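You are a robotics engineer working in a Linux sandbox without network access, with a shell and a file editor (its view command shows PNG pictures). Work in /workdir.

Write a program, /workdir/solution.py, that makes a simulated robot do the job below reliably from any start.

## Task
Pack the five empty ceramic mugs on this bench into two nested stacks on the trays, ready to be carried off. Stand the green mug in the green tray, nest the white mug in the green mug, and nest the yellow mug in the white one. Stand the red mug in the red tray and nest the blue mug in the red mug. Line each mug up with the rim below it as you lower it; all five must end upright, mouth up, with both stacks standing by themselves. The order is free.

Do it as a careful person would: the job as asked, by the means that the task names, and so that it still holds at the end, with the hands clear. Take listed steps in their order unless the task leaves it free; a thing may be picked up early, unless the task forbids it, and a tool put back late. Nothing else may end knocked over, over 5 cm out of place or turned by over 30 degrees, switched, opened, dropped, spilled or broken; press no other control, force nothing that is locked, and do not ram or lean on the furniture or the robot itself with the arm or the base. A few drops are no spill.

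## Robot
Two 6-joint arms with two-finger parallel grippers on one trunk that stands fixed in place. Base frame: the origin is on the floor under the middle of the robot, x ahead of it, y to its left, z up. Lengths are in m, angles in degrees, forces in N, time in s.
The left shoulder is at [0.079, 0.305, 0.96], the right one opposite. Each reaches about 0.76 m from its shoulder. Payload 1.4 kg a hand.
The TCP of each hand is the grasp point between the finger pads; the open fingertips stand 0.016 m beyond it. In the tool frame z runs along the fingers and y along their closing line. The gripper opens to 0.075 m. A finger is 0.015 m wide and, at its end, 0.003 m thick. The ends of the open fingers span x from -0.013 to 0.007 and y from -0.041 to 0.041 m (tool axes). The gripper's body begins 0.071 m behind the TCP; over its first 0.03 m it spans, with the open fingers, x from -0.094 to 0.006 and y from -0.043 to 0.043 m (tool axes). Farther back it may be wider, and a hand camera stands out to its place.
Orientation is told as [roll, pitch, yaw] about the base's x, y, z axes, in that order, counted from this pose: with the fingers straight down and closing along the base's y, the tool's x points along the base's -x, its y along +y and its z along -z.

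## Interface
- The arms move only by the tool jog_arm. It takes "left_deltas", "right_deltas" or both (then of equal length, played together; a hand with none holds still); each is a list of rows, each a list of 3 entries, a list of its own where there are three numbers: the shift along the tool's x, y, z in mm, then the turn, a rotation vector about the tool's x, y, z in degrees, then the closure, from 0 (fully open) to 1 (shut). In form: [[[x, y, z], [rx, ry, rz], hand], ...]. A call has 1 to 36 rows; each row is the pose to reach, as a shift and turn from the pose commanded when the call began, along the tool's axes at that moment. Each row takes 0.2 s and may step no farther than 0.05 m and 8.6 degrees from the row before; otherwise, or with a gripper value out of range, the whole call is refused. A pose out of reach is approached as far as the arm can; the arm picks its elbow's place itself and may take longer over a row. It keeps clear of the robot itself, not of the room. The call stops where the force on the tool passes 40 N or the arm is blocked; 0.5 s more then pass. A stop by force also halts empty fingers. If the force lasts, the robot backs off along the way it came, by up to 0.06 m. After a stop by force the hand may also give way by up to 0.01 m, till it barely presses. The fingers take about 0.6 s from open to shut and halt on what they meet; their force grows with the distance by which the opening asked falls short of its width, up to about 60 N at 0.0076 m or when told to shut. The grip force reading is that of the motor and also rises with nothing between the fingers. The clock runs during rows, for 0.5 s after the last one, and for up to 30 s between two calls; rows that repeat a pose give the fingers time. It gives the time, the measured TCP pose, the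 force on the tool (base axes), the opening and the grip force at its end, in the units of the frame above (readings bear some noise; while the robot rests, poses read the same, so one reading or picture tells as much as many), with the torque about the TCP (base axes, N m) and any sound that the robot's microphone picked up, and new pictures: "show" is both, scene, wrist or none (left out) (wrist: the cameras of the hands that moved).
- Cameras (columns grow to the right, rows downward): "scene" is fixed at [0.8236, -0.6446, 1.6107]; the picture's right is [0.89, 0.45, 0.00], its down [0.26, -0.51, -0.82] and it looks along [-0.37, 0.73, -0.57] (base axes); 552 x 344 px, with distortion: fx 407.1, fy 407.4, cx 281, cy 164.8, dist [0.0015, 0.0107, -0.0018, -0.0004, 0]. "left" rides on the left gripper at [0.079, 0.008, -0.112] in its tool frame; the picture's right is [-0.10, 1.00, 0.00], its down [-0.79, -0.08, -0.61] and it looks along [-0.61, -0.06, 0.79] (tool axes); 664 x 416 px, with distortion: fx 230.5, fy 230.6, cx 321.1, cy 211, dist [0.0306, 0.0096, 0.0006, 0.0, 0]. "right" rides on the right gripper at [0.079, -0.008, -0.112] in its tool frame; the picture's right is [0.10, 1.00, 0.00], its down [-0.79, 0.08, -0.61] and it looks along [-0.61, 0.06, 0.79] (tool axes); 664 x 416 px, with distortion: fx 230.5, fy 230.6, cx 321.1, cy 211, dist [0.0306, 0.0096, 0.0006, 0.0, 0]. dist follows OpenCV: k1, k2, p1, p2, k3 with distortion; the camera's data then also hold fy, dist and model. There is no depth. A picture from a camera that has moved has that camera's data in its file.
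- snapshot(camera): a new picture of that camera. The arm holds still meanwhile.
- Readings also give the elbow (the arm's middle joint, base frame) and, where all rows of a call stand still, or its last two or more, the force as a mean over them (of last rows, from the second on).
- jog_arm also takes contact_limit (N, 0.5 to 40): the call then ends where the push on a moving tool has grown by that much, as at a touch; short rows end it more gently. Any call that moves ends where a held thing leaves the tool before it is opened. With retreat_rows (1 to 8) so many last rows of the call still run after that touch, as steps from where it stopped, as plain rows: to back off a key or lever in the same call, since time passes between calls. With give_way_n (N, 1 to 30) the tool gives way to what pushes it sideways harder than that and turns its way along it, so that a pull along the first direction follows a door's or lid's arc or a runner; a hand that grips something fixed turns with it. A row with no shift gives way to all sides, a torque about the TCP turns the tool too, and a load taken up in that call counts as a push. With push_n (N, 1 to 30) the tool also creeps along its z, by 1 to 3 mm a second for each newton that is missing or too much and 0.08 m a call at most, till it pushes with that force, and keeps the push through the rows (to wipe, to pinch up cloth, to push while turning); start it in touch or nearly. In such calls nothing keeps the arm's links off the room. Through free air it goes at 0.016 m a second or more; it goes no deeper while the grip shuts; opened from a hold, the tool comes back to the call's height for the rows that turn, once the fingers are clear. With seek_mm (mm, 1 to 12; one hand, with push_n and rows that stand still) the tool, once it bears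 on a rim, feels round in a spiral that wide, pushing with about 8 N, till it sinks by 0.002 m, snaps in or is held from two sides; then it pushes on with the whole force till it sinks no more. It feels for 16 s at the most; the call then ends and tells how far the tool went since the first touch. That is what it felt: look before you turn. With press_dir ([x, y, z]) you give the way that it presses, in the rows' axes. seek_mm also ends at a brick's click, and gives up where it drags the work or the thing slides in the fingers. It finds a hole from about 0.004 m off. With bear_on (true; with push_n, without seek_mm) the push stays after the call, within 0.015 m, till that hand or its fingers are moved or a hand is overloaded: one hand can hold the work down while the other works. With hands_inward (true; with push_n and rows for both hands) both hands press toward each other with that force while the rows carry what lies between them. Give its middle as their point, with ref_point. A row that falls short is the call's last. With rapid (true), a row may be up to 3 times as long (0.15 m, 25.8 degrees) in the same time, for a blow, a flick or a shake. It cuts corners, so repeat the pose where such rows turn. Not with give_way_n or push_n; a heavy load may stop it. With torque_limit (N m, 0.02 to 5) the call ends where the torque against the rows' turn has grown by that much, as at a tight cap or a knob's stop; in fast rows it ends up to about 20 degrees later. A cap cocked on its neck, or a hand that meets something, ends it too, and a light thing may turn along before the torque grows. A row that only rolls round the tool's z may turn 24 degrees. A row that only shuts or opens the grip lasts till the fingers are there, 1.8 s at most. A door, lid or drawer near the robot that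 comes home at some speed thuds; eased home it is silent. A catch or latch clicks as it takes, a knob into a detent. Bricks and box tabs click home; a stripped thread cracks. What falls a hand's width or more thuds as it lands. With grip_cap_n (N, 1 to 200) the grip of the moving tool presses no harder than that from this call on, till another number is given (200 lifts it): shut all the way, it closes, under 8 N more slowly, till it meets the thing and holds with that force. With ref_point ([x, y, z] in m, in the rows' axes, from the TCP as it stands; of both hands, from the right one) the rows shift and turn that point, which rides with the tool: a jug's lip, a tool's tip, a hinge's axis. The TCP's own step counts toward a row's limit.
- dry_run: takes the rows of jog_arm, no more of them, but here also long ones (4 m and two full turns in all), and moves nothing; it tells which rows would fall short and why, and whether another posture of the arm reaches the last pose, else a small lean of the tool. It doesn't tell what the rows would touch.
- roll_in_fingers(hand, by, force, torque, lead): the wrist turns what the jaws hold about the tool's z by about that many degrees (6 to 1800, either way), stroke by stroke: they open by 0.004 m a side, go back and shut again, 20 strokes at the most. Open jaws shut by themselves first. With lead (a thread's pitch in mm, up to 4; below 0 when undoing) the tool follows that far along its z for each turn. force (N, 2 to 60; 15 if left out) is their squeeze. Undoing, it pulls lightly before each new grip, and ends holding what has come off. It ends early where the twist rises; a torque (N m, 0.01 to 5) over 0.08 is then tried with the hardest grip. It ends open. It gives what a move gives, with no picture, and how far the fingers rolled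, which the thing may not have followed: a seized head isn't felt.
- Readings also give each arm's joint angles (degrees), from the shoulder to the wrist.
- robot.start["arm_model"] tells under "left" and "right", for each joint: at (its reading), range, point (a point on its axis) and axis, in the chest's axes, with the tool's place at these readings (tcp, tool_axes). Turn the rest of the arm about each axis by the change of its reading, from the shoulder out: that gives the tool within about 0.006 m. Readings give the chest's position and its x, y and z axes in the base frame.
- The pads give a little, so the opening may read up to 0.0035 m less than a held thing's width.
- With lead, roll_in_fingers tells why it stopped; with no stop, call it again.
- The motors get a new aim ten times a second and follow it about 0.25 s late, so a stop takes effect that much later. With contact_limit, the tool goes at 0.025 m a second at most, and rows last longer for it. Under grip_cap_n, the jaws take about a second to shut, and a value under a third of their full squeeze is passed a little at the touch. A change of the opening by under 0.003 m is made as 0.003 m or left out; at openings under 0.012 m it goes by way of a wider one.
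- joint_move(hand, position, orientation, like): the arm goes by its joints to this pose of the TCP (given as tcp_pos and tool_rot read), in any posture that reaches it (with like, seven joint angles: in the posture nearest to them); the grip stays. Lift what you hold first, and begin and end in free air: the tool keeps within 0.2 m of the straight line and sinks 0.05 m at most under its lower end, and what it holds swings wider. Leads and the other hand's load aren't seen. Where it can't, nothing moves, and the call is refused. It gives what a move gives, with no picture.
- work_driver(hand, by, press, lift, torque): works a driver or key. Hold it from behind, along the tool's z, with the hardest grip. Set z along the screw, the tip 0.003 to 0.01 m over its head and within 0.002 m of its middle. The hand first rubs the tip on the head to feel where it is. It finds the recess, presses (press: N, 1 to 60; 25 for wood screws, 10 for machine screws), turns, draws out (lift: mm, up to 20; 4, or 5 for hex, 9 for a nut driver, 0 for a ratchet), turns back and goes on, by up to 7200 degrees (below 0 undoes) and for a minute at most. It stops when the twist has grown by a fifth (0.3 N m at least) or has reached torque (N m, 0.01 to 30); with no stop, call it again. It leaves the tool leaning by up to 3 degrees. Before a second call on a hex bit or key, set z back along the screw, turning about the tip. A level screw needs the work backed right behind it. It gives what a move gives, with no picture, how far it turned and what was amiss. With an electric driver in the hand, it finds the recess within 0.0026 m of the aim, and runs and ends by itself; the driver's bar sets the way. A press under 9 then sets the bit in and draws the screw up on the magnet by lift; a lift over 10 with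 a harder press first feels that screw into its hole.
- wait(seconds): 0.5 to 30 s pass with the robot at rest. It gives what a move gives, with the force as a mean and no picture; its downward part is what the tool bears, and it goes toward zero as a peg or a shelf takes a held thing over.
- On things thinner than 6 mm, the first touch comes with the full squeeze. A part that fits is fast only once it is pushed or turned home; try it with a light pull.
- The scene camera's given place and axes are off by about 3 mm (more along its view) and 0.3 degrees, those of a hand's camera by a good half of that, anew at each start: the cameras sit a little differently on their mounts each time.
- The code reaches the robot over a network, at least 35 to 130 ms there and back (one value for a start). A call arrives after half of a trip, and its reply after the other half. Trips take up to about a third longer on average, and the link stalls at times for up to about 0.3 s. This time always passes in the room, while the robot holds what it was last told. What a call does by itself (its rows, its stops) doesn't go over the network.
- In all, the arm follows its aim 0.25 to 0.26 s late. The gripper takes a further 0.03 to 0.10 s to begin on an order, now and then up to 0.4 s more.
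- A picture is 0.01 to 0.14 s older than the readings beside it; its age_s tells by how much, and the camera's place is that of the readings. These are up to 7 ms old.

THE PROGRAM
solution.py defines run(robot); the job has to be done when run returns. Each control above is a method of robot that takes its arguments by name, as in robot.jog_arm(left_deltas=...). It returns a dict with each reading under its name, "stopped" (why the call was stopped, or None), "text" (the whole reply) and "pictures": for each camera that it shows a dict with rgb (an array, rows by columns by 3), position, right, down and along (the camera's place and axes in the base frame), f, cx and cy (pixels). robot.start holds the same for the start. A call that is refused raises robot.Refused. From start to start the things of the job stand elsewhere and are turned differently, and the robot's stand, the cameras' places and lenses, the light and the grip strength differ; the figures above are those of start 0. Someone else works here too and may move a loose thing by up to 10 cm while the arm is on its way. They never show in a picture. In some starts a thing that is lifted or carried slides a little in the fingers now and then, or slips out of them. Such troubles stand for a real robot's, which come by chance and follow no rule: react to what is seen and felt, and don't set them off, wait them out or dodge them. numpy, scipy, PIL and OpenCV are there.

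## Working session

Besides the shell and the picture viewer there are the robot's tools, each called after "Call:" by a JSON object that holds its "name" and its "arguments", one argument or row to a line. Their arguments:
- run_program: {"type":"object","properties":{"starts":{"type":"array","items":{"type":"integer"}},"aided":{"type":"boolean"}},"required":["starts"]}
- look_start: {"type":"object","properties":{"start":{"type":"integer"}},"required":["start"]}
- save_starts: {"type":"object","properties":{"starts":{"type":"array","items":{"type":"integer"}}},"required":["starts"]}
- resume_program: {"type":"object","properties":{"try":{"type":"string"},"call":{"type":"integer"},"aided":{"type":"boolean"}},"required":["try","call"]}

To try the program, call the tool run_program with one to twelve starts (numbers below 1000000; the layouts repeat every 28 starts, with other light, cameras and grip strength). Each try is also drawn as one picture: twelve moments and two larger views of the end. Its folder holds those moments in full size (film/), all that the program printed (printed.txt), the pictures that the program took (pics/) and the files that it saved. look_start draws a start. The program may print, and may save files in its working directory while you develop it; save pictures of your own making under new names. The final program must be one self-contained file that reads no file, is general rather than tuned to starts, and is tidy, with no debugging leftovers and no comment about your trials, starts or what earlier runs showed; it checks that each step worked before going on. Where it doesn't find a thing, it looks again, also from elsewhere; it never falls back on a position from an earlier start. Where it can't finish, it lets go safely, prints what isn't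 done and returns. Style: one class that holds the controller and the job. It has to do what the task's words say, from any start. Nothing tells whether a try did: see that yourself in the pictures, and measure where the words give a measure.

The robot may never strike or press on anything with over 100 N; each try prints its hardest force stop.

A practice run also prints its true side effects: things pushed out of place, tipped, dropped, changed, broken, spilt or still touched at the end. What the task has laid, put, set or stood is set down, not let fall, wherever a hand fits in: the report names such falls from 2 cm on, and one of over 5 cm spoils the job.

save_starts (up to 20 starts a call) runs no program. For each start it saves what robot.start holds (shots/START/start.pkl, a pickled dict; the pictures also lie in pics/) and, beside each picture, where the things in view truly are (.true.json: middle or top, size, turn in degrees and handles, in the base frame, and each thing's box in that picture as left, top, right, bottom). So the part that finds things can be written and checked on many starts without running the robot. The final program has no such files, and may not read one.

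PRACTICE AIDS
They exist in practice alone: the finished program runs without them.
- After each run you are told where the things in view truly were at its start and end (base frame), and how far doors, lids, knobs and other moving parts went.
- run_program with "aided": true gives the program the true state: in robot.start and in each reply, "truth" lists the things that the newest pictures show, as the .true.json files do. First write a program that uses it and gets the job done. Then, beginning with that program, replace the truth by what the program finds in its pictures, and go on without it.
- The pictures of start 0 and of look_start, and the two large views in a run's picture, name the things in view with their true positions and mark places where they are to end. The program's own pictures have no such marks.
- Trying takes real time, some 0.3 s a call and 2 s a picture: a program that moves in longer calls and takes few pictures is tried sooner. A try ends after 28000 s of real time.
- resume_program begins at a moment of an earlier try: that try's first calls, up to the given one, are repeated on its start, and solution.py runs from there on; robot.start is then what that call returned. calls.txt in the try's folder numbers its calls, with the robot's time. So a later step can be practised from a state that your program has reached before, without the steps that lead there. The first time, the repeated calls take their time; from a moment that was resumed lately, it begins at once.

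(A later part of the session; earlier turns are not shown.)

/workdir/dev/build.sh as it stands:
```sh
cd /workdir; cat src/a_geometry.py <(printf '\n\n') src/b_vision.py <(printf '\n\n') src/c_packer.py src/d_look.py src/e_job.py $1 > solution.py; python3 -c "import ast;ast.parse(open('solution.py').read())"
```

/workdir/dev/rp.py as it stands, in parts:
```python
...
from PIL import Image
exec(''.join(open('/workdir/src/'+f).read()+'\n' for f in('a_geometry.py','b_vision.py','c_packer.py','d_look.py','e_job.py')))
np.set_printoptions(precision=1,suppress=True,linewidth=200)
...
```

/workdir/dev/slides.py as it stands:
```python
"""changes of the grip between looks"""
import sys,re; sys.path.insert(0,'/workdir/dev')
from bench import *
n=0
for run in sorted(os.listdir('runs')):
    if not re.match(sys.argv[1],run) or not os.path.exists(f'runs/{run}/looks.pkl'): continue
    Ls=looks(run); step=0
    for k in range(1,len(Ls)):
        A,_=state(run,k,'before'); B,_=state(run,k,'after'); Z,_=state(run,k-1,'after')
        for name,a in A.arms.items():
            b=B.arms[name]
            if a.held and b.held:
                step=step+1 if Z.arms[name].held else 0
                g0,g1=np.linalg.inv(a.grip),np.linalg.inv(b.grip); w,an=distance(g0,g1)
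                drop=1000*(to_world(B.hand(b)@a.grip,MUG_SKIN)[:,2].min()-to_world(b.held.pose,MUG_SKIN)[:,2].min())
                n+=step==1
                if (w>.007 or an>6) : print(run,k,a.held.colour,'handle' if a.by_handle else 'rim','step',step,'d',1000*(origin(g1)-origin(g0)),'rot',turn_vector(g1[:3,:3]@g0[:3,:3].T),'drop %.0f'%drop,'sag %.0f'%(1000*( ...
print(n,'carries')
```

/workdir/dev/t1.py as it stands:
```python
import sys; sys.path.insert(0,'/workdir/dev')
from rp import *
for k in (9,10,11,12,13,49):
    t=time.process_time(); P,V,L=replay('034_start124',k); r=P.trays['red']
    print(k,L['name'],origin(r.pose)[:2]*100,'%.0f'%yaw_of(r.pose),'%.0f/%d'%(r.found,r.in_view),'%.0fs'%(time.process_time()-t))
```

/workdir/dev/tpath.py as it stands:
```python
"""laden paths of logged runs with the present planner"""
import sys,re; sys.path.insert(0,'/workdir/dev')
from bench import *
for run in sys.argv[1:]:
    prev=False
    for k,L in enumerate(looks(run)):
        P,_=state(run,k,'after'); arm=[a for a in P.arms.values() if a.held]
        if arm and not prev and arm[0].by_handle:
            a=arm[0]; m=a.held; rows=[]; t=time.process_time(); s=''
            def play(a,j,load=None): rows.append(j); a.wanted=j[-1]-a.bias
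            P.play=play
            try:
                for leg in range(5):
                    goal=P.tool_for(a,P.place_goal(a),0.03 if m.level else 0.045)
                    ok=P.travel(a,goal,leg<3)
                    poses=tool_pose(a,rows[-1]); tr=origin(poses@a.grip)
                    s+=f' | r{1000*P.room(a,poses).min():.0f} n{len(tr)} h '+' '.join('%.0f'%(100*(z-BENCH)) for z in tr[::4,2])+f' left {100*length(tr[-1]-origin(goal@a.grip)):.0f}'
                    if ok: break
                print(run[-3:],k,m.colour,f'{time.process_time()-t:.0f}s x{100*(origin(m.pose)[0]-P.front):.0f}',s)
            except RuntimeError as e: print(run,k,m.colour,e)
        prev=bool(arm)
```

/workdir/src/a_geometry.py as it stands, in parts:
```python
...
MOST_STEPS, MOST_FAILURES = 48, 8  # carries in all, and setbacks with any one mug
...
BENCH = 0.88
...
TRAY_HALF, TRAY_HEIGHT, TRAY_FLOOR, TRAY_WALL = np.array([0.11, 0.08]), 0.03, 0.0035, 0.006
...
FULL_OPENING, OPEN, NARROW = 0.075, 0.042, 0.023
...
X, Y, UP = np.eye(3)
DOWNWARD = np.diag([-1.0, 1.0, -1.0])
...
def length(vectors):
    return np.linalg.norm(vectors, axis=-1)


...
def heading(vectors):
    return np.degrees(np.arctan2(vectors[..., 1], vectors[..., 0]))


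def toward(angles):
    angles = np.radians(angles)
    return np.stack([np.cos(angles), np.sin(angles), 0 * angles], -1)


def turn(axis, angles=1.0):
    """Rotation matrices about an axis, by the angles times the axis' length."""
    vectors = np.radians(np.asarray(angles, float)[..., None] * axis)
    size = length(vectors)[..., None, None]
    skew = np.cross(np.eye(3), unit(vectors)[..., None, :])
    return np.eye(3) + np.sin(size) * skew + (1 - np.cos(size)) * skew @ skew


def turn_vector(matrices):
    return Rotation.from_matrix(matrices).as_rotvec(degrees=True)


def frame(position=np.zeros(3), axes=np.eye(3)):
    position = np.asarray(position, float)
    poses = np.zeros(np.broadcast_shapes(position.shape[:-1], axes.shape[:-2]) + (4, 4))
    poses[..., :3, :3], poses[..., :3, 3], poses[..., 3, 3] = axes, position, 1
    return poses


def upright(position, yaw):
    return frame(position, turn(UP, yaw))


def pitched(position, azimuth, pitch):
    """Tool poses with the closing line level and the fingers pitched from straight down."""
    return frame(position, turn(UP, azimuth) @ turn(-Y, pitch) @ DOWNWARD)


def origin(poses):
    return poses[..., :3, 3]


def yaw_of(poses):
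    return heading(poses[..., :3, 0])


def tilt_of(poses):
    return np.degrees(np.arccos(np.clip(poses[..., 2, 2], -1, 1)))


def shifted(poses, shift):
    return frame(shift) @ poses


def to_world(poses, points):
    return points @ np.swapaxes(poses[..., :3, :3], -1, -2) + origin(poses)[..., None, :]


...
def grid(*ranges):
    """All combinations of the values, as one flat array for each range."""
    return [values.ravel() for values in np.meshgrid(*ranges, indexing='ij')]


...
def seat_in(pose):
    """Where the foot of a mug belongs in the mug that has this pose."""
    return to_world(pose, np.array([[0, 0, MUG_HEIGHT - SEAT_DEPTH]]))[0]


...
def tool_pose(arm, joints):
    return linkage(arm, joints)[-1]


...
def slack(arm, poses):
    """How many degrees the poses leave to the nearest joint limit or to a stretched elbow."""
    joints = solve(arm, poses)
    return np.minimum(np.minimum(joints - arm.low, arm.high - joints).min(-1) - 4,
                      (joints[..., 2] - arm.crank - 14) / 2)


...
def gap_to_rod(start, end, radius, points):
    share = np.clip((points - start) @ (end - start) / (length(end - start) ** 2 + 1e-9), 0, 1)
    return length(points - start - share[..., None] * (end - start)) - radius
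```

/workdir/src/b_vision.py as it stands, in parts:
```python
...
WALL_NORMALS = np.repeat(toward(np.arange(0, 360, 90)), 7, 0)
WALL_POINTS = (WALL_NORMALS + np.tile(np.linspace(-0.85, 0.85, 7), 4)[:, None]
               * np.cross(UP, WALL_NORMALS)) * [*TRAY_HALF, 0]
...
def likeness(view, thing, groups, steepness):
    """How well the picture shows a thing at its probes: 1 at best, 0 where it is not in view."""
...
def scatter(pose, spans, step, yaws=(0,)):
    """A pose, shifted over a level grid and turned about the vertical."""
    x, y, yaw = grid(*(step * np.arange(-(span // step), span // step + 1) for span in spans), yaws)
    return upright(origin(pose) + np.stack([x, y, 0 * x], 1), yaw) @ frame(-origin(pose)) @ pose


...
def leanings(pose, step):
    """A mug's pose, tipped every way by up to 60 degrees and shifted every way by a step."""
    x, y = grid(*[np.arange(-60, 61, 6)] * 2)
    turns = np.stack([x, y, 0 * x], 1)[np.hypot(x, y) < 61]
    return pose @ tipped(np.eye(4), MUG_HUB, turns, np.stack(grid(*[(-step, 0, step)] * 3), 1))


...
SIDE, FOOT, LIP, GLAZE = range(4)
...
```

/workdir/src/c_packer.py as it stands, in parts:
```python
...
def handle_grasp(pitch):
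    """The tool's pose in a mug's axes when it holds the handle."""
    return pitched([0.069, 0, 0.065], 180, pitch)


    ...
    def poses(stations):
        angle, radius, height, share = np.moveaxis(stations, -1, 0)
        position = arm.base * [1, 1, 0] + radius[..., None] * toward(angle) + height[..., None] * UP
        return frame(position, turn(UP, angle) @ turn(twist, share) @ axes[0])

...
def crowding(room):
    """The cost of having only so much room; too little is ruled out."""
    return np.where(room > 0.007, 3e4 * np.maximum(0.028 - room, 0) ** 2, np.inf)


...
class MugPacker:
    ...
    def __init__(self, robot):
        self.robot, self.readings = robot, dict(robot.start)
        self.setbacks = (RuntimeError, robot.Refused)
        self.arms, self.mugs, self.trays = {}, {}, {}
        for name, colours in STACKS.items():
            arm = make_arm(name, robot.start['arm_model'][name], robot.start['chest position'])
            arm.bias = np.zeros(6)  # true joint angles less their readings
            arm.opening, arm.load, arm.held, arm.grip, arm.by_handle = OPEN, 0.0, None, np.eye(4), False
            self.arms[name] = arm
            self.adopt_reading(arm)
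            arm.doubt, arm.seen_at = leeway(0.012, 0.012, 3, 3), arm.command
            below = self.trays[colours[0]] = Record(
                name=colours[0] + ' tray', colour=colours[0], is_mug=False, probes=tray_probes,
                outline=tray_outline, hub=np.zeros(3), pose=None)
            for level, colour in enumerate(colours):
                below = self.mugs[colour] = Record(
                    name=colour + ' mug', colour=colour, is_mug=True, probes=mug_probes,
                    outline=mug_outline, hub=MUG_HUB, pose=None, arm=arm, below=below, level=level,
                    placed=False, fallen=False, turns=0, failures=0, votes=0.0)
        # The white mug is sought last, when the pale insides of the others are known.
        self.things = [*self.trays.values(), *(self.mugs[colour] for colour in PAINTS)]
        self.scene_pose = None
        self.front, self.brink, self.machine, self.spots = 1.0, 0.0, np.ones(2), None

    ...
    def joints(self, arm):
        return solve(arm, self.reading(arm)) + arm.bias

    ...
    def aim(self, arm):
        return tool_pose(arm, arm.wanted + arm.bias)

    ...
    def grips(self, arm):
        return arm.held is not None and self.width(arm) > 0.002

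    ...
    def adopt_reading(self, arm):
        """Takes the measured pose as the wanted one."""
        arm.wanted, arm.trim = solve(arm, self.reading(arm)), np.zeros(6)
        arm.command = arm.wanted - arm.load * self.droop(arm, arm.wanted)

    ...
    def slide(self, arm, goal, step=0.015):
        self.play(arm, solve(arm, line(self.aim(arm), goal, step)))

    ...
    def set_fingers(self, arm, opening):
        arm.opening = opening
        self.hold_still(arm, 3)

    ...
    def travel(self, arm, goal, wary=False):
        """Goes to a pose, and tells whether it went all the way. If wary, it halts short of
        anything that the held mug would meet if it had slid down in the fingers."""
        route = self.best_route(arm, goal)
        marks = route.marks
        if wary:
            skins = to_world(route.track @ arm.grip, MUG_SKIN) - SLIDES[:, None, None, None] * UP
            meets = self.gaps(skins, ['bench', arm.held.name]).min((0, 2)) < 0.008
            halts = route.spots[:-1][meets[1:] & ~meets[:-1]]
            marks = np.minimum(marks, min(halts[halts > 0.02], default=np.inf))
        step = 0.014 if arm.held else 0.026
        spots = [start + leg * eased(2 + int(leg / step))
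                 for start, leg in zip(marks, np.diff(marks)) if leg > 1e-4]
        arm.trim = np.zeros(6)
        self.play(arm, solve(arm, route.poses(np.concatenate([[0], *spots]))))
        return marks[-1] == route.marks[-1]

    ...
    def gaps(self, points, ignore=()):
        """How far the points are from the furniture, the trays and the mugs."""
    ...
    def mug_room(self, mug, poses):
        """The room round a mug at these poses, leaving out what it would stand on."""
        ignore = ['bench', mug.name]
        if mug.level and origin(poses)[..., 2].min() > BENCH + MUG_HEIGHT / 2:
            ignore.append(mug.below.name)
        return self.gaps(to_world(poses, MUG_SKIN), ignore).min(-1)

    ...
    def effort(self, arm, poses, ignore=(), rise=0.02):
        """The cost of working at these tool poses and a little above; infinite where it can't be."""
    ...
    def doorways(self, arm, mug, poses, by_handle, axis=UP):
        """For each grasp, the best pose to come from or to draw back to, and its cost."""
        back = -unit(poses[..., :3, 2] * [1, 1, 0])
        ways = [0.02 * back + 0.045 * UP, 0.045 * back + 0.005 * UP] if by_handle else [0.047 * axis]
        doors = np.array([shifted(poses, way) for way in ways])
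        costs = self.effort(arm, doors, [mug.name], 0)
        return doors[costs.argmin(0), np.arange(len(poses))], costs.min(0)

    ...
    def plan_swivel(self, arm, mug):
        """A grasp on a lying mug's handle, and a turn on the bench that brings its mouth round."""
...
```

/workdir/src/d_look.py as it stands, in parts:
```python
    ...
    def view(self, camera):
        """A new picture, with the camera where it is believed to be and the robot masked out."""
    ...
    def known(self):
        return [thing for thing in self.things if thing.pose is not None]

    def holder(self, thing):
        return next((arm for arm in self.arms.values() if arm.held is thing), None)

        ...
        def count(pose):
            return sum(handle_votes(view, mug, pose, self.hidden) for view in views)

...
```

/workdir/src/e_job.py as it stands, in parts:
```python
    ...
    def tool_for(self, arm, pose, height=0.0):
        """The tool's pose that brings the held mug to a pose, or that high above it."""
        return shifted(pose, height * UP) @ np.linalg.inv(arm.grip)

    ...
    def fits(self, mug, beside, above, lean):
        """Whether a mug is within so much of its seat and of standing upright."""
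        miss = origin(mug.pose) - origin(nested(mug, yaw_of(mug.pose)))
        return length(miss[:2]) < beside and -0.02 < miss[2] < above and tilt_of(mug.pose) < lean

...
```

```bash
cd /workdir; grep -h -B3 "STOP" runs/0[23]*/log.txt | grep -v "^--" | grep -A0 STOP | cut -c1-200 | sort | uniq -c | sort -rn | head -50; python3 dev/slides.py '03' 2>&1 | cut -c1-170
```

```text
     22 --
      1 up+12 still STOP stopped in row 16 (left hand): the arm w 16
      1 up STOP stopped in row 4 (left hand): the arm wa 4
      1 swing STOP stopped in row 10 (left hand): the arm w 10
      1 straight down STOP stopped in row 9 (left hand): the arm wa 9
      1    STOP 86 stopped in row 9 (right hand): the held thing left the tool; the commanded pose is now the measured one
      1    STOP 70 stopped in row 7 (right hand): the held thing left the tool; the commanded pose is now the measured one
      1    STOP 68 stopped in row 7 (right hand): the held thing left the tool; the commanded pose is now the measured one
      1    STOP 6 stopped in row 9 (left hand): the arm was blocked; the commanded pose is now the measured one
      1    STOP 5 stopped in row 16 (left hand): the arm was blocked; the commanded pose is now the measured one
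      1    STOP 48 stopped in row 27 (left hand): the held thing left the tool; the commanded pose is now the measured one
      1    STOP 44 stopped in row 7 (right hand): the held thing left the tool; the commanded pose is now the measured one
      1    STOP 43 stopped in row 7 (right hand): the held thing left the tool; the commanded pose is now the measured one
      1    STOP 43 stopped in row 23 (right hand): the held thing left the tool; the commanded pose is now the measured one
      1    STOP 4 stopped in row 1 (left hand): the arm was blocked; the commanded pose is now the measured one
      1    STOP 307 stopped in row 10 (left hand): the arm was blocked; the commanded pose is now the measured one
      1    STOP 3 stopped in row 10 (left hand): the arm was blocked; the commanded pose is now the measured one
      1    STOP 264 stopped in row 4 (left hand): the arm was blocked; the commanded pose is now the measured one
      1    STOP 253 stopped in row 8 (right hand): the held thing left the tool; the commanded pose is now the measured one
      1    STOP 24 stopped in row 2 (left hand): the held thing left the tool; the commanded pose is now the measured one
      1    STOP 233 stopped in row 6 (left hand): the held thing left the tool; the commanded pose is now the measured one
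      1    STOP 213 stopped in row 8 (left hand): the held thing left the tool; the commanded pose is now the measured one
      1    STOP 2 stopped in row 4 (left hand): the arm was blocked; the commanded pose is now the measured one
      1    STOP 192 stopped in row 7 (left hand): the held thing left the tool; the commanded pose is now the measured one
      1    STOP 19 stopped in row 7 (right hand): the held thing left the tool; the commanded pose is now the measured one
      1    STOP 18 stopped in row 6 (right hand): the held thing left the tool; the commanded pose is now the measured one
      1    STOP 163 stopped in row 7 (left hand): the held thing left the tool; the commanded pose is now the measured one
      1    STOP 137 stopped in row 7 (left hand): the held thing left the tool; the commanded pose is now the measured one
      1    STOP 136 stopped in row 7 (left hand): the held thing left the tool; the commanded pose is now the measured one
      1    STOP 115 stopped in row 7 (left hand): the held thing left the tool; the commanded pose is now the measured one
030_start112 3 red rim step 0 d [-0.1 -7.8 -0.2] rot [-1.7 -0.3 -0. ] drop 1 sag -1
030_start112 13 blue rim step 0 d [ -4.  -13.9  -1.6] rot [ 3.  -1.3  0.7] drop -1 sag 5
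030_start114 33 white rim step 0 d [-1.4  8.7 -1.6] rot [-2.1  0.6  0.1] drop -0 sag 7
030_start115 27 white handle step 0 d [-8.5 -2.5 14.7] rot [0.8 3.9 0.1] drop 21 sag 5
030_start118 8 blue rim step 0 d [-1.3  2.5 13.2] rot [-0.3 -2.4  0.1] drop 16 sag -2
030_start119 29 white rim step 0 d [-5.6  5.7 -0.6] rot [-1.5 -0.5  0. ] drop -0 sag -5
030_start14 9 green handle step 0 d [-3.2  1.8 15.2] rot [-1.5  6.5  0.7] drop 26 sag -0
034_start123 48 white handle step 0 d [-5.3 -1.9  9.6] rot [ 0.6 12.7 -0.5] drop 30 sag -2
034_start124 9 red handle step 1 d [-0.2 -0.3 18.8] rot [-2.3 26.2 -0.9] drop 57 sag -6
034_start124 25 white rim step 0 d [-7.7  2.8  0.5] rot [-3.9 -3.1  1.4] drop 0 sag 7
034_start126 14 blue handle step 0 d [-6.3 -0.7  9.2] rot [ 0.8  6.9 -0.1] drop 21 sag 4
034_start126 51 blue handle step 0 d [-3.9  1.8 17.1] rot [ 1.2 11.7  0.3] drop 35 sag -6
034_start127 32 white rim step 0 d [-3.9 -6.  -0.9] rot [ 2.3 -0.3 -0.1] drop 0 sag 3
034_start129 17 blue handle step 4 d [-1.1 -0.2 -0.3] rot [-0.   7.3 -0.1] drop 13 sag 0
151 carries
```

```bash
cd /workdir; sed -i 's/step = 0.014 if arm.held else 0.026/step = 0.012 if arm.held else 0.026/; s/self.setbacks = (RuntimeError, robot.Refused)/self.setbacks = (RuntimeError, ValueError, robot.Refused)/' src/c_packer.py; awk 'length>100{print FILENAME":"FNR": "$0}' src/*.py; python3 -m pyflakes --version; python3 -m pycodestyle --version
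```

```text
src/b_vision.py:37:                                                 y * gain + 2 * p2 * x * y + p1 * (r + 2 * y * y)], -1)
src/b_vision.py:97:     walls, normals = to_world(poses, WALL_POINTS), WALL_NORMALS @ np.swapaxes(poses[:, :3, :3], 1, 2)
src/b_vision.py:172:     """A camera's pose, turned by up to so many degrees till its picture shows the things in place."""
src/b_vision.py:180:             scores += likeness(view, thing, [to_world(back, group[0]) for group in groups], steepness)
src/b_vision.py:221:         out = toward(heading(eye) + side * np.degrees(np.arccos(radii / max(length(eye[:2]), 0.04))))
src/b_vision.py:231:         outer = (level > 0) & (above > 0.08 * level) if kind == GLAZE else (normals * out).sum(1) > 0
src/b_vision.py:243:     return points, normals * np.sign((normals * WALL_NORMALS).sum(1))[:, None], np.full(len(far), SIDE)
src/b_vision.py:344:             part.pose = (changes[carriers[j]] if j in carriers else np.eye(4)) @ changes[j] @ part.pose
src/c_packer.py:68:     route.poses = lambda spots: poses(np.stack([np.interp(spots, route.marks, row) for row in path.T], 1))
src/c_packer.py:92:             arm.opening, arm.load, arm.held, arm.grip, arm.by_handle = OPEN, 0.0, None, np.eye(4), False
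src/c_packer.py:142:         """Rows count from the commanded pose, which a stop leaves unknown; so this gives a new one."""
src/c_packer.py:146:             hand=arm.name, position=origin(pose).tolist(), like=self.readings[arm.name + '_joint angles'],
src/c_packer.py:147:             orientation=Rotation.from_matrix(pose[:3, :3] @ DOWNWARD).as_euler('xyz', True).tolist()))
src/c_packer.py:164:         """Runs through true joint angles, and makes up for the sag as the load goes to its new value.
src/c_packer.py:179:                 rows += list(np.linspace(rows[-1], command, 2 + int(max(way / 0.045, angle / 7.8)))[1:])
src/c_packer.py:203:         lead = np.where(abs(lead) > 0.15, np.sign(lead), [1, 1, 1, 1, -1, 1]) * np.maximum(abs(lead), 1.4)
src/c_packer.py:205:             self.play(arm, joints + np.array([0.6, 1, 1, 0.8, 0.55, 0.35, 0.2, 0.08, 0])[:, None] * lead)
src/c_packer.py:208:             if length((origin(self.hand(arm) @ arm.grip) - origin(goal @ arm.grip)) * [1, 1, 0.3]) < 0.0008:
src/c_packer.py:300:             room = np.minimum(room, (gap_to_rod(*rod, centres[..., ::3, :]) - radii[::3]).min(-1) - 0.03)
src/c_packer.py:305:         """The cost of working at these tool poses and a little above; infinite where it can't be."""
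src/c_packer.py:308:         costs = np.where(spare > 0, 0.08 * np.maximum(10 - spare, 0) ** 2 + (swing / 40) ** 2, np.inf)
src/c_packer.py:317:         ways = [0.02 * back + 0.045 * UP, 0.045 * back + 0.005 * UP] if by_handle else [0.047 * axis]
src/c_packer.py:337:         tops = upright(spots + top * UP, heading(mug.arm.base - spots))[:, None] @ handle_grasp(pitches)
src/c_packer.py:369:         """A rim grasp, and a pose on the bench at which the mug offers its handle to its own arm."""
src/c_packer.py:379:             afterwards[offered] = np.minimum(afterwards[offered], direct + later[choice] - later.min())
src/c_packer.py:398:             return Record(arm=arm, grasp=pinches[pinch[best]], goal=goals[goal[best]], by_handle=False)
src/c_packer.py:402:         """A mug's next carry: by the handle to its place if that is easy, else a turn by the rim."""
src/c_packer.py:437:                 efforts = self.effort(arm, shifted(moves[:, None] @ pinches, 0.024 * UP), [mug.name], 0.05)
src/c_packer.py:438:                 totals = cost + efforts.max(0) + ((pitch - 18) / 12) ** 2 + 400 * max(0.02 - room, 0)
src/d_look.py:41:         return not self.holder(mug) and tilt_of(mug.pose) < 0.1 and origin(mug.pose)[2] < BENCH + 0.01
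src/d_look.py:75:             families += [np.concatenate([leanings(frame(seat), 0.005) for seat in seats])] if seats else []
src/d_look.py:143:         """Brings all that is known up to date: the things, the arms' true postures and the grips."""
src/d_look.py:178:         """Takes the place of a hand's camera, as its picture tells it, for the arm's true posture."""
src/d_look.py:183:                                 4 * turn_vector(seen[:3, :3] @ np.swapaxes(poses[:, :3, :3], 1, 2))])
src/d_look.py:200:         azimuth, way, height = grid(np.arange(-120, 121, 10), (0.29, 0.35, 0.42, 0.5), (0.06, 0.1, 0.14))
src/d_look.py:214:         """Finds the bench's front edge, and the corner of the machine that stands at its back left."""
src/d_look.py:246:         return pitched(arm.base * [1, 1, 0] + 0.29 * toward(azimuth) + (BENCH + 0.25) * UP, azimuth, 32)
src/d_look.py:253:                 self.slide(arm, shifted(self.aim(arm), max(0, BENCH + 0.11 - origin(self.aim(arm))[2]) * UP), 0.03)
src/d_look.py:290:             bearing = [mug.below.name for mug in self.mugs.values() if mug.placed and shows(mug, 0.25)]
src/e_job.py:26:             doors, _ = self.doorways(arm, mug, expected @ plan.grasp[None], plan.by_handle, expected[:3, 2])
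src/e_job.py:75:         arm.held.pose = upright(origin(goal) * [1, 1, 0] + min(origin(goal)[2], BENCH + TRAY_FLOOR) * UP,
src/e_job.py:99:         plan = min((self.plan_swivel(arm, mug) for arm in self.arms.values()), key=lambda plan: plan.cost)
src/e_job.py:259:                 while len(mugs) > 1 and mugs[1].pose is not None and self.fits(mugs[1], 0.04, 0.04, 90):
src/e_job.py:262:         return min((mug for mug in due if mug.failures < MOST_FAILURES), key=lambda mug: mug.failures, default=None)
python3.13: No module named pyflakes
python3.13: No module named pycodestyle
```

```bash
cd /workdir; cp -r src old/src_035pre; cat > dev/ed.py <<'EOF'
def sub(f,a,b):
    f='/workdir/src/'+{'a':'a_geometry.py','b':'b_vision.py','c':'c_packer.py','d':'d_look.py','e':'e_job.py'}[f]
    s=open(f).read(); assert s.count(a)==1,(f,a,s.count(a)); open(f,'w').write(s.replace(a,b))
EOF
python3 - <<'EOF'
import sys; sys.path.insert(0,'dev')
from ed import sub
sub('b',"""    return view.centre + view.focal * np.stack([x * gain + 2 * p1 * x * y + p2 * (r + 2 * x * x),
                                                y * gain + 2 * p2 * x * y + p1 * (r + 2 * y * y)], -1)
""","""    bent = [x * gain + 2 * p1 * x * y + p2 * (r + 2 * x * x),
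            y * gain + 2 * p2 * x * y + p1 * (r + 2 * y * y)]
    return view.centre + view.focal * np.stack(bent, -1)
""")
sub('b',"""    walls, normals = to_world(poses, WALL_POINTS), WALL_NORMALS @ np.swapaxes(poses[:, :3, :3], 1, 2)
""","""    walls = to_world(poses, WALL_POINTS)
    normals = WALL_NORMALS @ np.swapaxes(poses[:, :3, :3], 1, 2)
""")
sub('b','''"""A camera's pose, turned by up to so many degrees till its picture shows the things in place."""''','''"""A camera's pose, turned by up to so many degrees till it sees the things in place."""''')
sub('b',"""            scores += likeness(view, thing, [to_world(back, group[0]) for group in groups], steepness)
""","""            groups = [to_world(back, group[0]) for group in groups]
            scores += likeness(view, thing, groups, steepness)
""")
sub('b',"""    edges = []
    for side in (-1, 1):
        out = toward(heading(eye) + side * np.degrees(np.arccos(radii / max(length(eye[:2]), 0.04))))
        edges.append((out * radii[:, None] + heights[:, None] * UP, out, SIDE))
""","""    grazing = np.degrees(np.arccos(radii / max(length(eye[:2]), 0.04)))
    edges = [(out * radii[:, None] + heights[:, None] * UP, out, SIDE)
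             for out in (toward(heading(eye) - grazing), toward(heading(eye) + grazing))]
""")
sub('b',"""        outer = (level > 0) & (above > 0.08 * level) if kind == GLAZE else (normals * out).sum(1) > 0
        shows = outer & (abs(normals[:, 2]) > 0.3)
        edges.append(((centres + fillet * normals)[shows], normals[shows], kind))
""","""        if kind == GLAZE:
            visible = (level > 0) & (above > 0.08 * level)
        else:
            visible = (normals * out).sum(1) > 0
        visible &= abs(normals[:, 2]) > 0.3
        edges.append(((centres + fillet * normals)[visible], normals[visible], kind))
""")
sub('b',"""    return points, normals * np.sign((normals * WALL_NORMALS).sum(1))[:, None], np.full(len(far), SIDE)
""","""    normals *= np.sign((normals * WALL_NORMALS).sum(1))[:, None]
    return points, normals, np.full(len(far), SIDE)
""")
sub('b',"""            part.pose = (changes[carriers[j]] if j in carriers else np.eye(4)) @ changes[j] @ part.pose
""","""            ride = changes[carriers[j]] if j in carriers else np.eye(4)
            part.pose = ride @ changes[j] @ part.pose
""")
sub('b',"SIDE, FOOT, LIP, GLAZE = range(4)\n","SIDE, FOOT, LIP, GLAZE = range(4)  # kinds of edges; GLAZE is where the colour ends below the lip\n")
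sub('c',"""    route = Record(marks=np.r_[0, np.cumsum(legs + 1e-9)])
    route.poses = lambda spots: poses(np.stack([np.interp(spots, route.marks, row) for row in path.T], 1))
    route.spots = np.linspace(0, route.marks[-1], 3 + int(route.marks[-1] / 0.012))
    route.track = route.poses(route.spots)
    return route
""","""    marks = np.r_[0, np.cumsum(legs + 1e-9)]

    def along(spots):
        return poses(np.stack([np.interp(spots, marks, row) for row in path.T], 1))

    spots = np.linspace(0, marks[-1], 3 + int(marks[-1] / 0.012))
    return Record(marks=marks, along=along, spots=spots, track=along(spots))
""")
sub('c',"route.poses(np.concatenate([[0], *spots]))","route.along(np.concatenate([[0], *spots]))")
sub('c',"""            arm.opening, arm.load, arm.held, arm.grip, arm.by_handle = OPEN, 0.0, None, np.eye(4), False
""","""            arm.held, arm.grip, arm.by_handle = None, np.eye(4), False  # grip: mug in tool's axes
            arm.opening, arm.load = OPEN, 0.0  # load: the share of a mug's weight that it bears
""")
sub('c','''        """Rows count from the commanded pose, which a stop leaves unknown; so this gives a new one."""
        self.adopt_reading(arm)
        pose = tool_pose(arm, arm.command)
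        self.readings.update(self.robot.joint_move(
            hand=arm.name, position=origin(pose).tolist(), like=self.readings[arm.name + '_joint angles'],
            orientation=Rotation.from_matrix(pose[:3, :3] @ DOWNWARD).as_euler('xyz', True).tolist()))
''','''        """Commands a known pose after a stop, since rows count from the commanded one."""
        self.adopt_reading(arm)
        pose = tool_pose(arm, arm.command)
        angles = Rotation.from_matrix(pose[:3, :3] @ DOWNWARD).as_euler('xyz', degrees=True)
        self.readings.update(self.robot.joint_move(
            hand=arm.name, position=origin(pose).tolist(), orientation=angles.tolist(),
            like=self.readings[arm.name + '_joint angles']))
''')
sub('c','"""Runs through true joint angles, and makes up for the sag as the load goes to its new value.','"""Runs through true joint angles, making up for the sag as the load goes to a new value.')
sub('c',"""                rows += list(np.linspace(rows[-1], command, 2 + int(max(way / 0.045, angle / 7.8)))[1:])
""","""                count = 1 + int(max(way / 0.045, angle / 7.8))
                rows += list(np.linspace(rows[-1], command, count + 1)[1:])
""")
sub('c',"""        lead = np.where(abs(lead) > 0.15, np.sign(lead), [1, 1, 1, 1, -1, 1]) * np.maximum(abs(lead), 1.4)
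        for _ in range(4):
            self.play(arm, joints + np.array([0.6, 1, 1, 0.8, 0.55, 0.35, 0.2, 0.08, 0])[:, None] * lead)
            miss = self.joints(arm) - joints
            arm.trim, arm.wanted = arm.trim + miss, arm.wanted + miss
            if length((origin(self.hand(arm) @ arm.grip) - origin(goal @ arm.grip)) * [1, 1, 0.3]) < 0.0008:
                break
""","""        sides = np.where(abs(lead) > 0.15, np.sign(lead), [1, 1, 1, 1, -1, 1])
        shares = np.array([0.6, 1, 1, 0.8, 0.55, 0.35, 0.2, 0.08, 0])[:, None]
        for _ in range(4):
            self.play(arm, joints + shares * sides * np.maximum(abs(lead), 1.4))
            miss = self.joints(arm) - joints
            arm.trim, arm.wanted = arm.trim + miss, arm.wanted + miss
            offset = origin(self.hand(arm) @ arm.grip) - origin(goal @ arm.grip)
            if length(offset * [1, 1, 0.3]) < 0.0008:
                break
""")
sub('c',"""            room = np.minimum(room, (gap_to_rod(*rod, centres[..., ::3, :]) - radii[::3]).min(-1) - 0.03)
""","""            gaps = gap_to_rod(*rod, centres[..., ::3, :]) - radii[::3]
            room = np.minimum(room, gaps.min(-1) - 0.03)
""")
sub('c','''"""The cost of working at these tool poses and a little above; infinite where it can't be."""''','''"""The cost of working at these tool poses and a little above; infinite if impossible."""''')
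sub('c',"""        costs = np.where(spare > 0, 0.08 * np.maximum(10 - spare, 0) ** 2 + (swing / 40) ** 2, np.inf)
        able = np.isfinite(costs)
""","""        able = spare > 0
        costs = np.where(able, 0.08 * np.maximum(10 - spare, 0) ** 2 + (swing / 40) ** 2, np.inf)
""")
sub('c',"""        ways = [0.02 * back + 0.045 * UP, 0.045 * back + 0.005 * UP] if by_handle else [0.047 * axis]
        doors = np.array([shifted(poses, way) for way in ways])
""","""        ways = [0.02 * back + 0.045 * UP, 0.045 * back + 0.005 * UP]
        doors = np.array([shifted(poses, way) for way in (ways if by_handle else [0.047 * axis])])
""")
sub('c',"""        tops = upright(spots + top * UP, heading(mug.arm.base - spots))[:, None] @ handle_grasp(pitches)
        needed = np.where(slack(mug.arm, tops) > 4, pitches, 150).min(1)
""","""        tops = upright(spots + top * UP, heading(mug.arm.base - spots))[:, None]
        needed = np.where(slack(mug.arm, tops @ handle_grasp(pitches)) > 4, pitches, 150).min(1)
""")
sub('c','''"""A rim grasp, and a pose on the bench at which the mug offers its handle to its own arm."""''','''"""A rim grasp, and a pose on the bench at which the mug offers its handle to its arm."""''')
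sub('c',"""            afterwards[offered] = np.minimum(afterwards[offered], direct + later[choice] - later.min())
""","""            direct += later[choice] - later.min()
            afterwards[offered] = np.minimum(afterwards[offered], direct)
""")
sub('c',"""        if np.isfinite(totals[best]):
            return Record(arm=arm, grasp=pinches[pinch[best]], goal=goals[goal[best]], by_handle=False)
        return None
""","""        if not np.isfinite(totals[best]):
            return None
        return Record(arm=arm, grasp=pinches[pinch[best]], goal=goals[goal[best]], by_handle=False)
""")
sub('c','''"""A mug's next carry: by the handle to its place if that is easy, else a turn by the rim."""''','''"""A mug's next carry: by the handle to its place if that is easy, or else a turn."""''')
sub('c',"""        if np.isfinite(totals[best]):
            return Record(arm=mug.arm, grasp=grasps[best], goal=goals[best], by_handle=True)
        return None
""","""        if not np.isfinite(totals[best]):
            return None
        return Record(arm=mug.arm, grasp=grasps[best], goal=goals[best], by_handle=True)
""")
sub('c',"""                efforts = self.effort(arm, shifted(moves[:, None] @ pinches, 0.024 * UP), [mug.name], 0.05)
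                totals = cost + efforts.max(0) + ((pitch - 18) / 12) ** 2 + 400 * max(0.02 - room, 0)
""","""                poses = shifted(moves[:, None] @ pinches, 0.024 * UP)
                totals = (cost + self.effort(arm, poses, [mug.name], 0.05).max(0)
                          + ((pitch - 18) / 12) ** 2 + 400 * max(0.02 - room, 0))
""")
sub('d',"""        return not self.holder(mug) and tilt_of(mug.pose) < 0.1 and origin(mug.pose)[2] < BENCH + 0.01
""","""        return (not self.holder(mug) and tilt_of(mug.pose) < 0.1
                and origin(mug.pose)[2] < BENCH + 0.01)
""")
sub('d',"""            seats = [seat_in(mug.pose) for mug in self.known() if mug.is_mug and mug is not thing]
            families += [scatter(lying, (0.3, 0.7), 0.012, np.arange(0, 360, 20))]
            families += [np.concatenate([leanings(frame(seat), 0.005) for seat in seats])] if seats else []
""","""            families.append(scatter(lying, (0.3, 0.7), 0.012, np.arange(0, 360, 20)))
            seats = [seat_in(mug.pose) for mug in self.known() if mug.is_mug and mug is not thing]
            if seats:
                families.append(np.concatenate([leanings(frame(seat), 0.005) for seat in seats]))
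""")
sub('d','''"""Brings all that is known up to date: the things, the arms' true postures and the grips."""''','''"""Brings all that is known up to date: the things, the arms' postures and the grips."""''')
sub('d','''"""Takes the place of a hand's camera, as its picture tells it, for the arm's true posture."""''','''"""Works out an arm's true posture from where its camera's picture shows it to be."""''')
sub('d',"""            misses = np.hstack([1000 * (origin(seen) - origin(poses)),
                                4 * turn_vector(seen[:3, :3] @ np.swapaxes(poses[:, :3, :3], 1, 2))])
""","""            turns = turn_vector(seen[:3, :3] @ np.swapaxes(poses[:, :3, :3], 1, 2))
            misses = np.hstack([1000 * (origin(seen) - origin(poses)), 4 * turns])
""")
sub('d',"""        azimuth, way, height = grid(np.arange(-120, 121, 10), (0.29, 0.35, 0.42, 0.5), (0.06, 0.1, 0.14))
""","""        azimuth, way, height = grid(np.arange(-120, 121, 10), (0.29, 0.35, 0.42, 0.5),
                                    (0.06, 0.1, 0.14))
""")
sub('d','''"""Finds the bench's front edge, and the corner of the machine that stands at its back left."""''','''"""Finds the bench's front edge and the corner of the machine at its back left."""''')
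sub('d',"""        return pitched(arm.base * [1, 1, 0] + 0.29 * toward(azimuth) + (BENCH + 0.25) * UP, azimuth, 32)
""","""        position = arm.base * [1, 1, 0] + 0.29 * toward(azimuth) + (BENCH + 0.25) * UP
        return pitched(position, azimuth, 32)
""")
sub('d',"""                self.slide(arm, shifted(self.aim(arm), max(0, BENCH + 0.11 - origin(self.aim(arm))[2]) * UP), 0.03)
""","""                rise = max(0, BENCH + 0.11 - origin(self.aim(arm))[2])
                self.slide(arm, shifted(self.aim(arm), rise * UP), 0.03)
""")
sub('d',"""            bearing = [mug.below.name for mug in self.mugs.values() if mug.placed and shows(mug, 0.25)]
            for mug in self.mugs.values():
                if mug.name not in bearing and not shows(mug, 0.15 if mug.placed else 0.25):
                    mug.pose, mug.fallen = None, True
            fallen = [mug for mug in self.mugs.values() if mug.fallen]
""","""            bearing = [mug.below.name for mug in mugs if mug.placed and shows(mug, 0.25)]
            for mug in mugs:
                if mug.name not in bearing and not shows(mug, 0.15 if mug.placed else 0.25):
                    mug.pose, mug.fallen = None, True
            fallen = [mug for mug in mugs if mug.fallen]
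""")
sub('d','''and seeks any that has gone."""
''','''and seeks any that has gone."""
        mugs = self.mugs.values()
''')
sub('d',"""        for mug in self.mugs.values():
            if mug.fallen and not shows(mug, 0.35):""","""        for mug in mugs:
            if mug.fallen and not shows(mug, 0.35):""")
sub('e',"""            doors, _ = self.doorways(arm, mug, expected @ plan.grasp[None], plan.by_handle, expected[:3, 2])
            self.travel(arm, doors[0])
""","""            self.travel(arm, self.doorway(arm, mug, expected @ plan.grasp, plan.by_handle))
""")
sub('e',"""    def draw_back(self, arm, mug, by_handle):
        self.set_fingers(arm, OPEN)
        arm.held = None
        doors, _ = self.doorways(arm, mug, self.aim(arm)[None], by_handle, mug.pose[:3, 2])
        self.slide(arm, doors[0], 0.01)
""","""    def doorway(self, arm, mug, grasp, by_handle):
        doors, _ = self.doorways(arm, mug, grasp[None], by_handle, mug.pose[:3, 2])
        return doors[0]

    def draw_back(self, arm, mug, by_handle):
        self.set_fingers(arm, OPEN)
        arm.held = None
        self.slide(arm, self.doorway(arm, mug, self.aim(arm), by_handle), 0.01)
""")
sub('e',"""        arm.held.pose = upright(origin(goal) * [1, 1, 0] + min(origin(goal)[2], BENCH + TRAY_FLOOR) * UP,
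                                yaw_of(goal))
""","""        foot = np.minimum(origin(goal), [np.inf, np.inf, BENCH + TRAY_FLOOR])
        arm.held.pose = upright(foot, yaw_of(goal))
""")
sub('e',"""        plan = min((self.plan_swivel(arm, mug) for arm in self.arms.values()), key=lambda plan: plan.cost)
""","""        plans = [self.plan_swivel(arm, mug) for arm in self.arms.values()]
        plan = min(plans, key=lambda plan: plan.cost)
""")
sub('e',"""            if mugs and mugs[0].pose is not None:
                while len(mugs) > 1 and mugs[1].pose is not None and self.fits(mugs[1], 0.04, 0.04, 90):
                    mugs.pop(0)
                due.append(mugs[0])
        return min((mug for mug in due if mug.failures < MOST_FAILURES), key=lambda mug: mug.failures, default=None)""","""            mugs = list(takewhile(lambda mug: mug.pose is not None, mugs))
            while len(mugs) > 1 and self.fits(mugs[1], 0.04, 0.04, 90):
                mugs.pop(0)
            if mugs and mugs[0].failures < MOST_FAILURES:
                due.append(mugs[0])
        return min(due, key=lambda mug: mug.failures, default=None)""")
sub('a',"from itertools import product\n","from itertools import product, takewhile\n")
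sub('e',"""        if not np.isfinite(self.effort(arm, self.tool_for(arm, goal)[None], [arm.held.name]) +
                           crowding(self.mug_room(arm.held, goal[None])))[0]:
""","""        effort = self.effort(arm, self.tool_for(arm, goal[None]), [arm.held.name])
        if not np.isfinite(effort + crowding(self.mug_room(arm.held, goal[None])))[0]:
""")
EOF
awk 'length>100{print FILENAME":"FNR": "$0}' src/*.py; bash dev/build.sh dev/hook_log.py; python3 dev/t1.py; python3 dev/tpath.py 034_start127
```

```text
9 look [78.   0.4] 82 4/38 8s
10 look [84.5  2.7] 100 25/46 10s
11 look [84.6  2.6] 101 22/43 5s
12 review [84.3  2.5] 101 45/76 7s
13 look [84.6  2.4] 100 36/49 4s
49 look [84.6  2.7] 100 32/49 15s
127 8 red 2s x10  | r23 n12 h 2 3 5 left 14 | r23 n15 h 5 5 5 5 left 0
127 18 blue 2s x11  | r25 n21 h 3 4 7 10 12 13 left 14 | r27 n14 h 13 13 13 13 left 0
127 27 green 2s x15  | r26 n17 h 3 3 5 9 9 left 14 | r30 n19 h 9 9 9 7 6 left 0
127 37 white 2s x17  | r22 n32 h 2 2 3 3 6 11 11 12 left 9 | r23 n13 h 12 12 13 13 left 0
127 52 yellow 2s x13  | r24 n24 h 2 4 9 15 20 22 left 12 | r26 n14 h 22 22 22 22 left 0
```

```bash
cd /workdir; cp -r src old/src_035
```

```text
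(no output)
```

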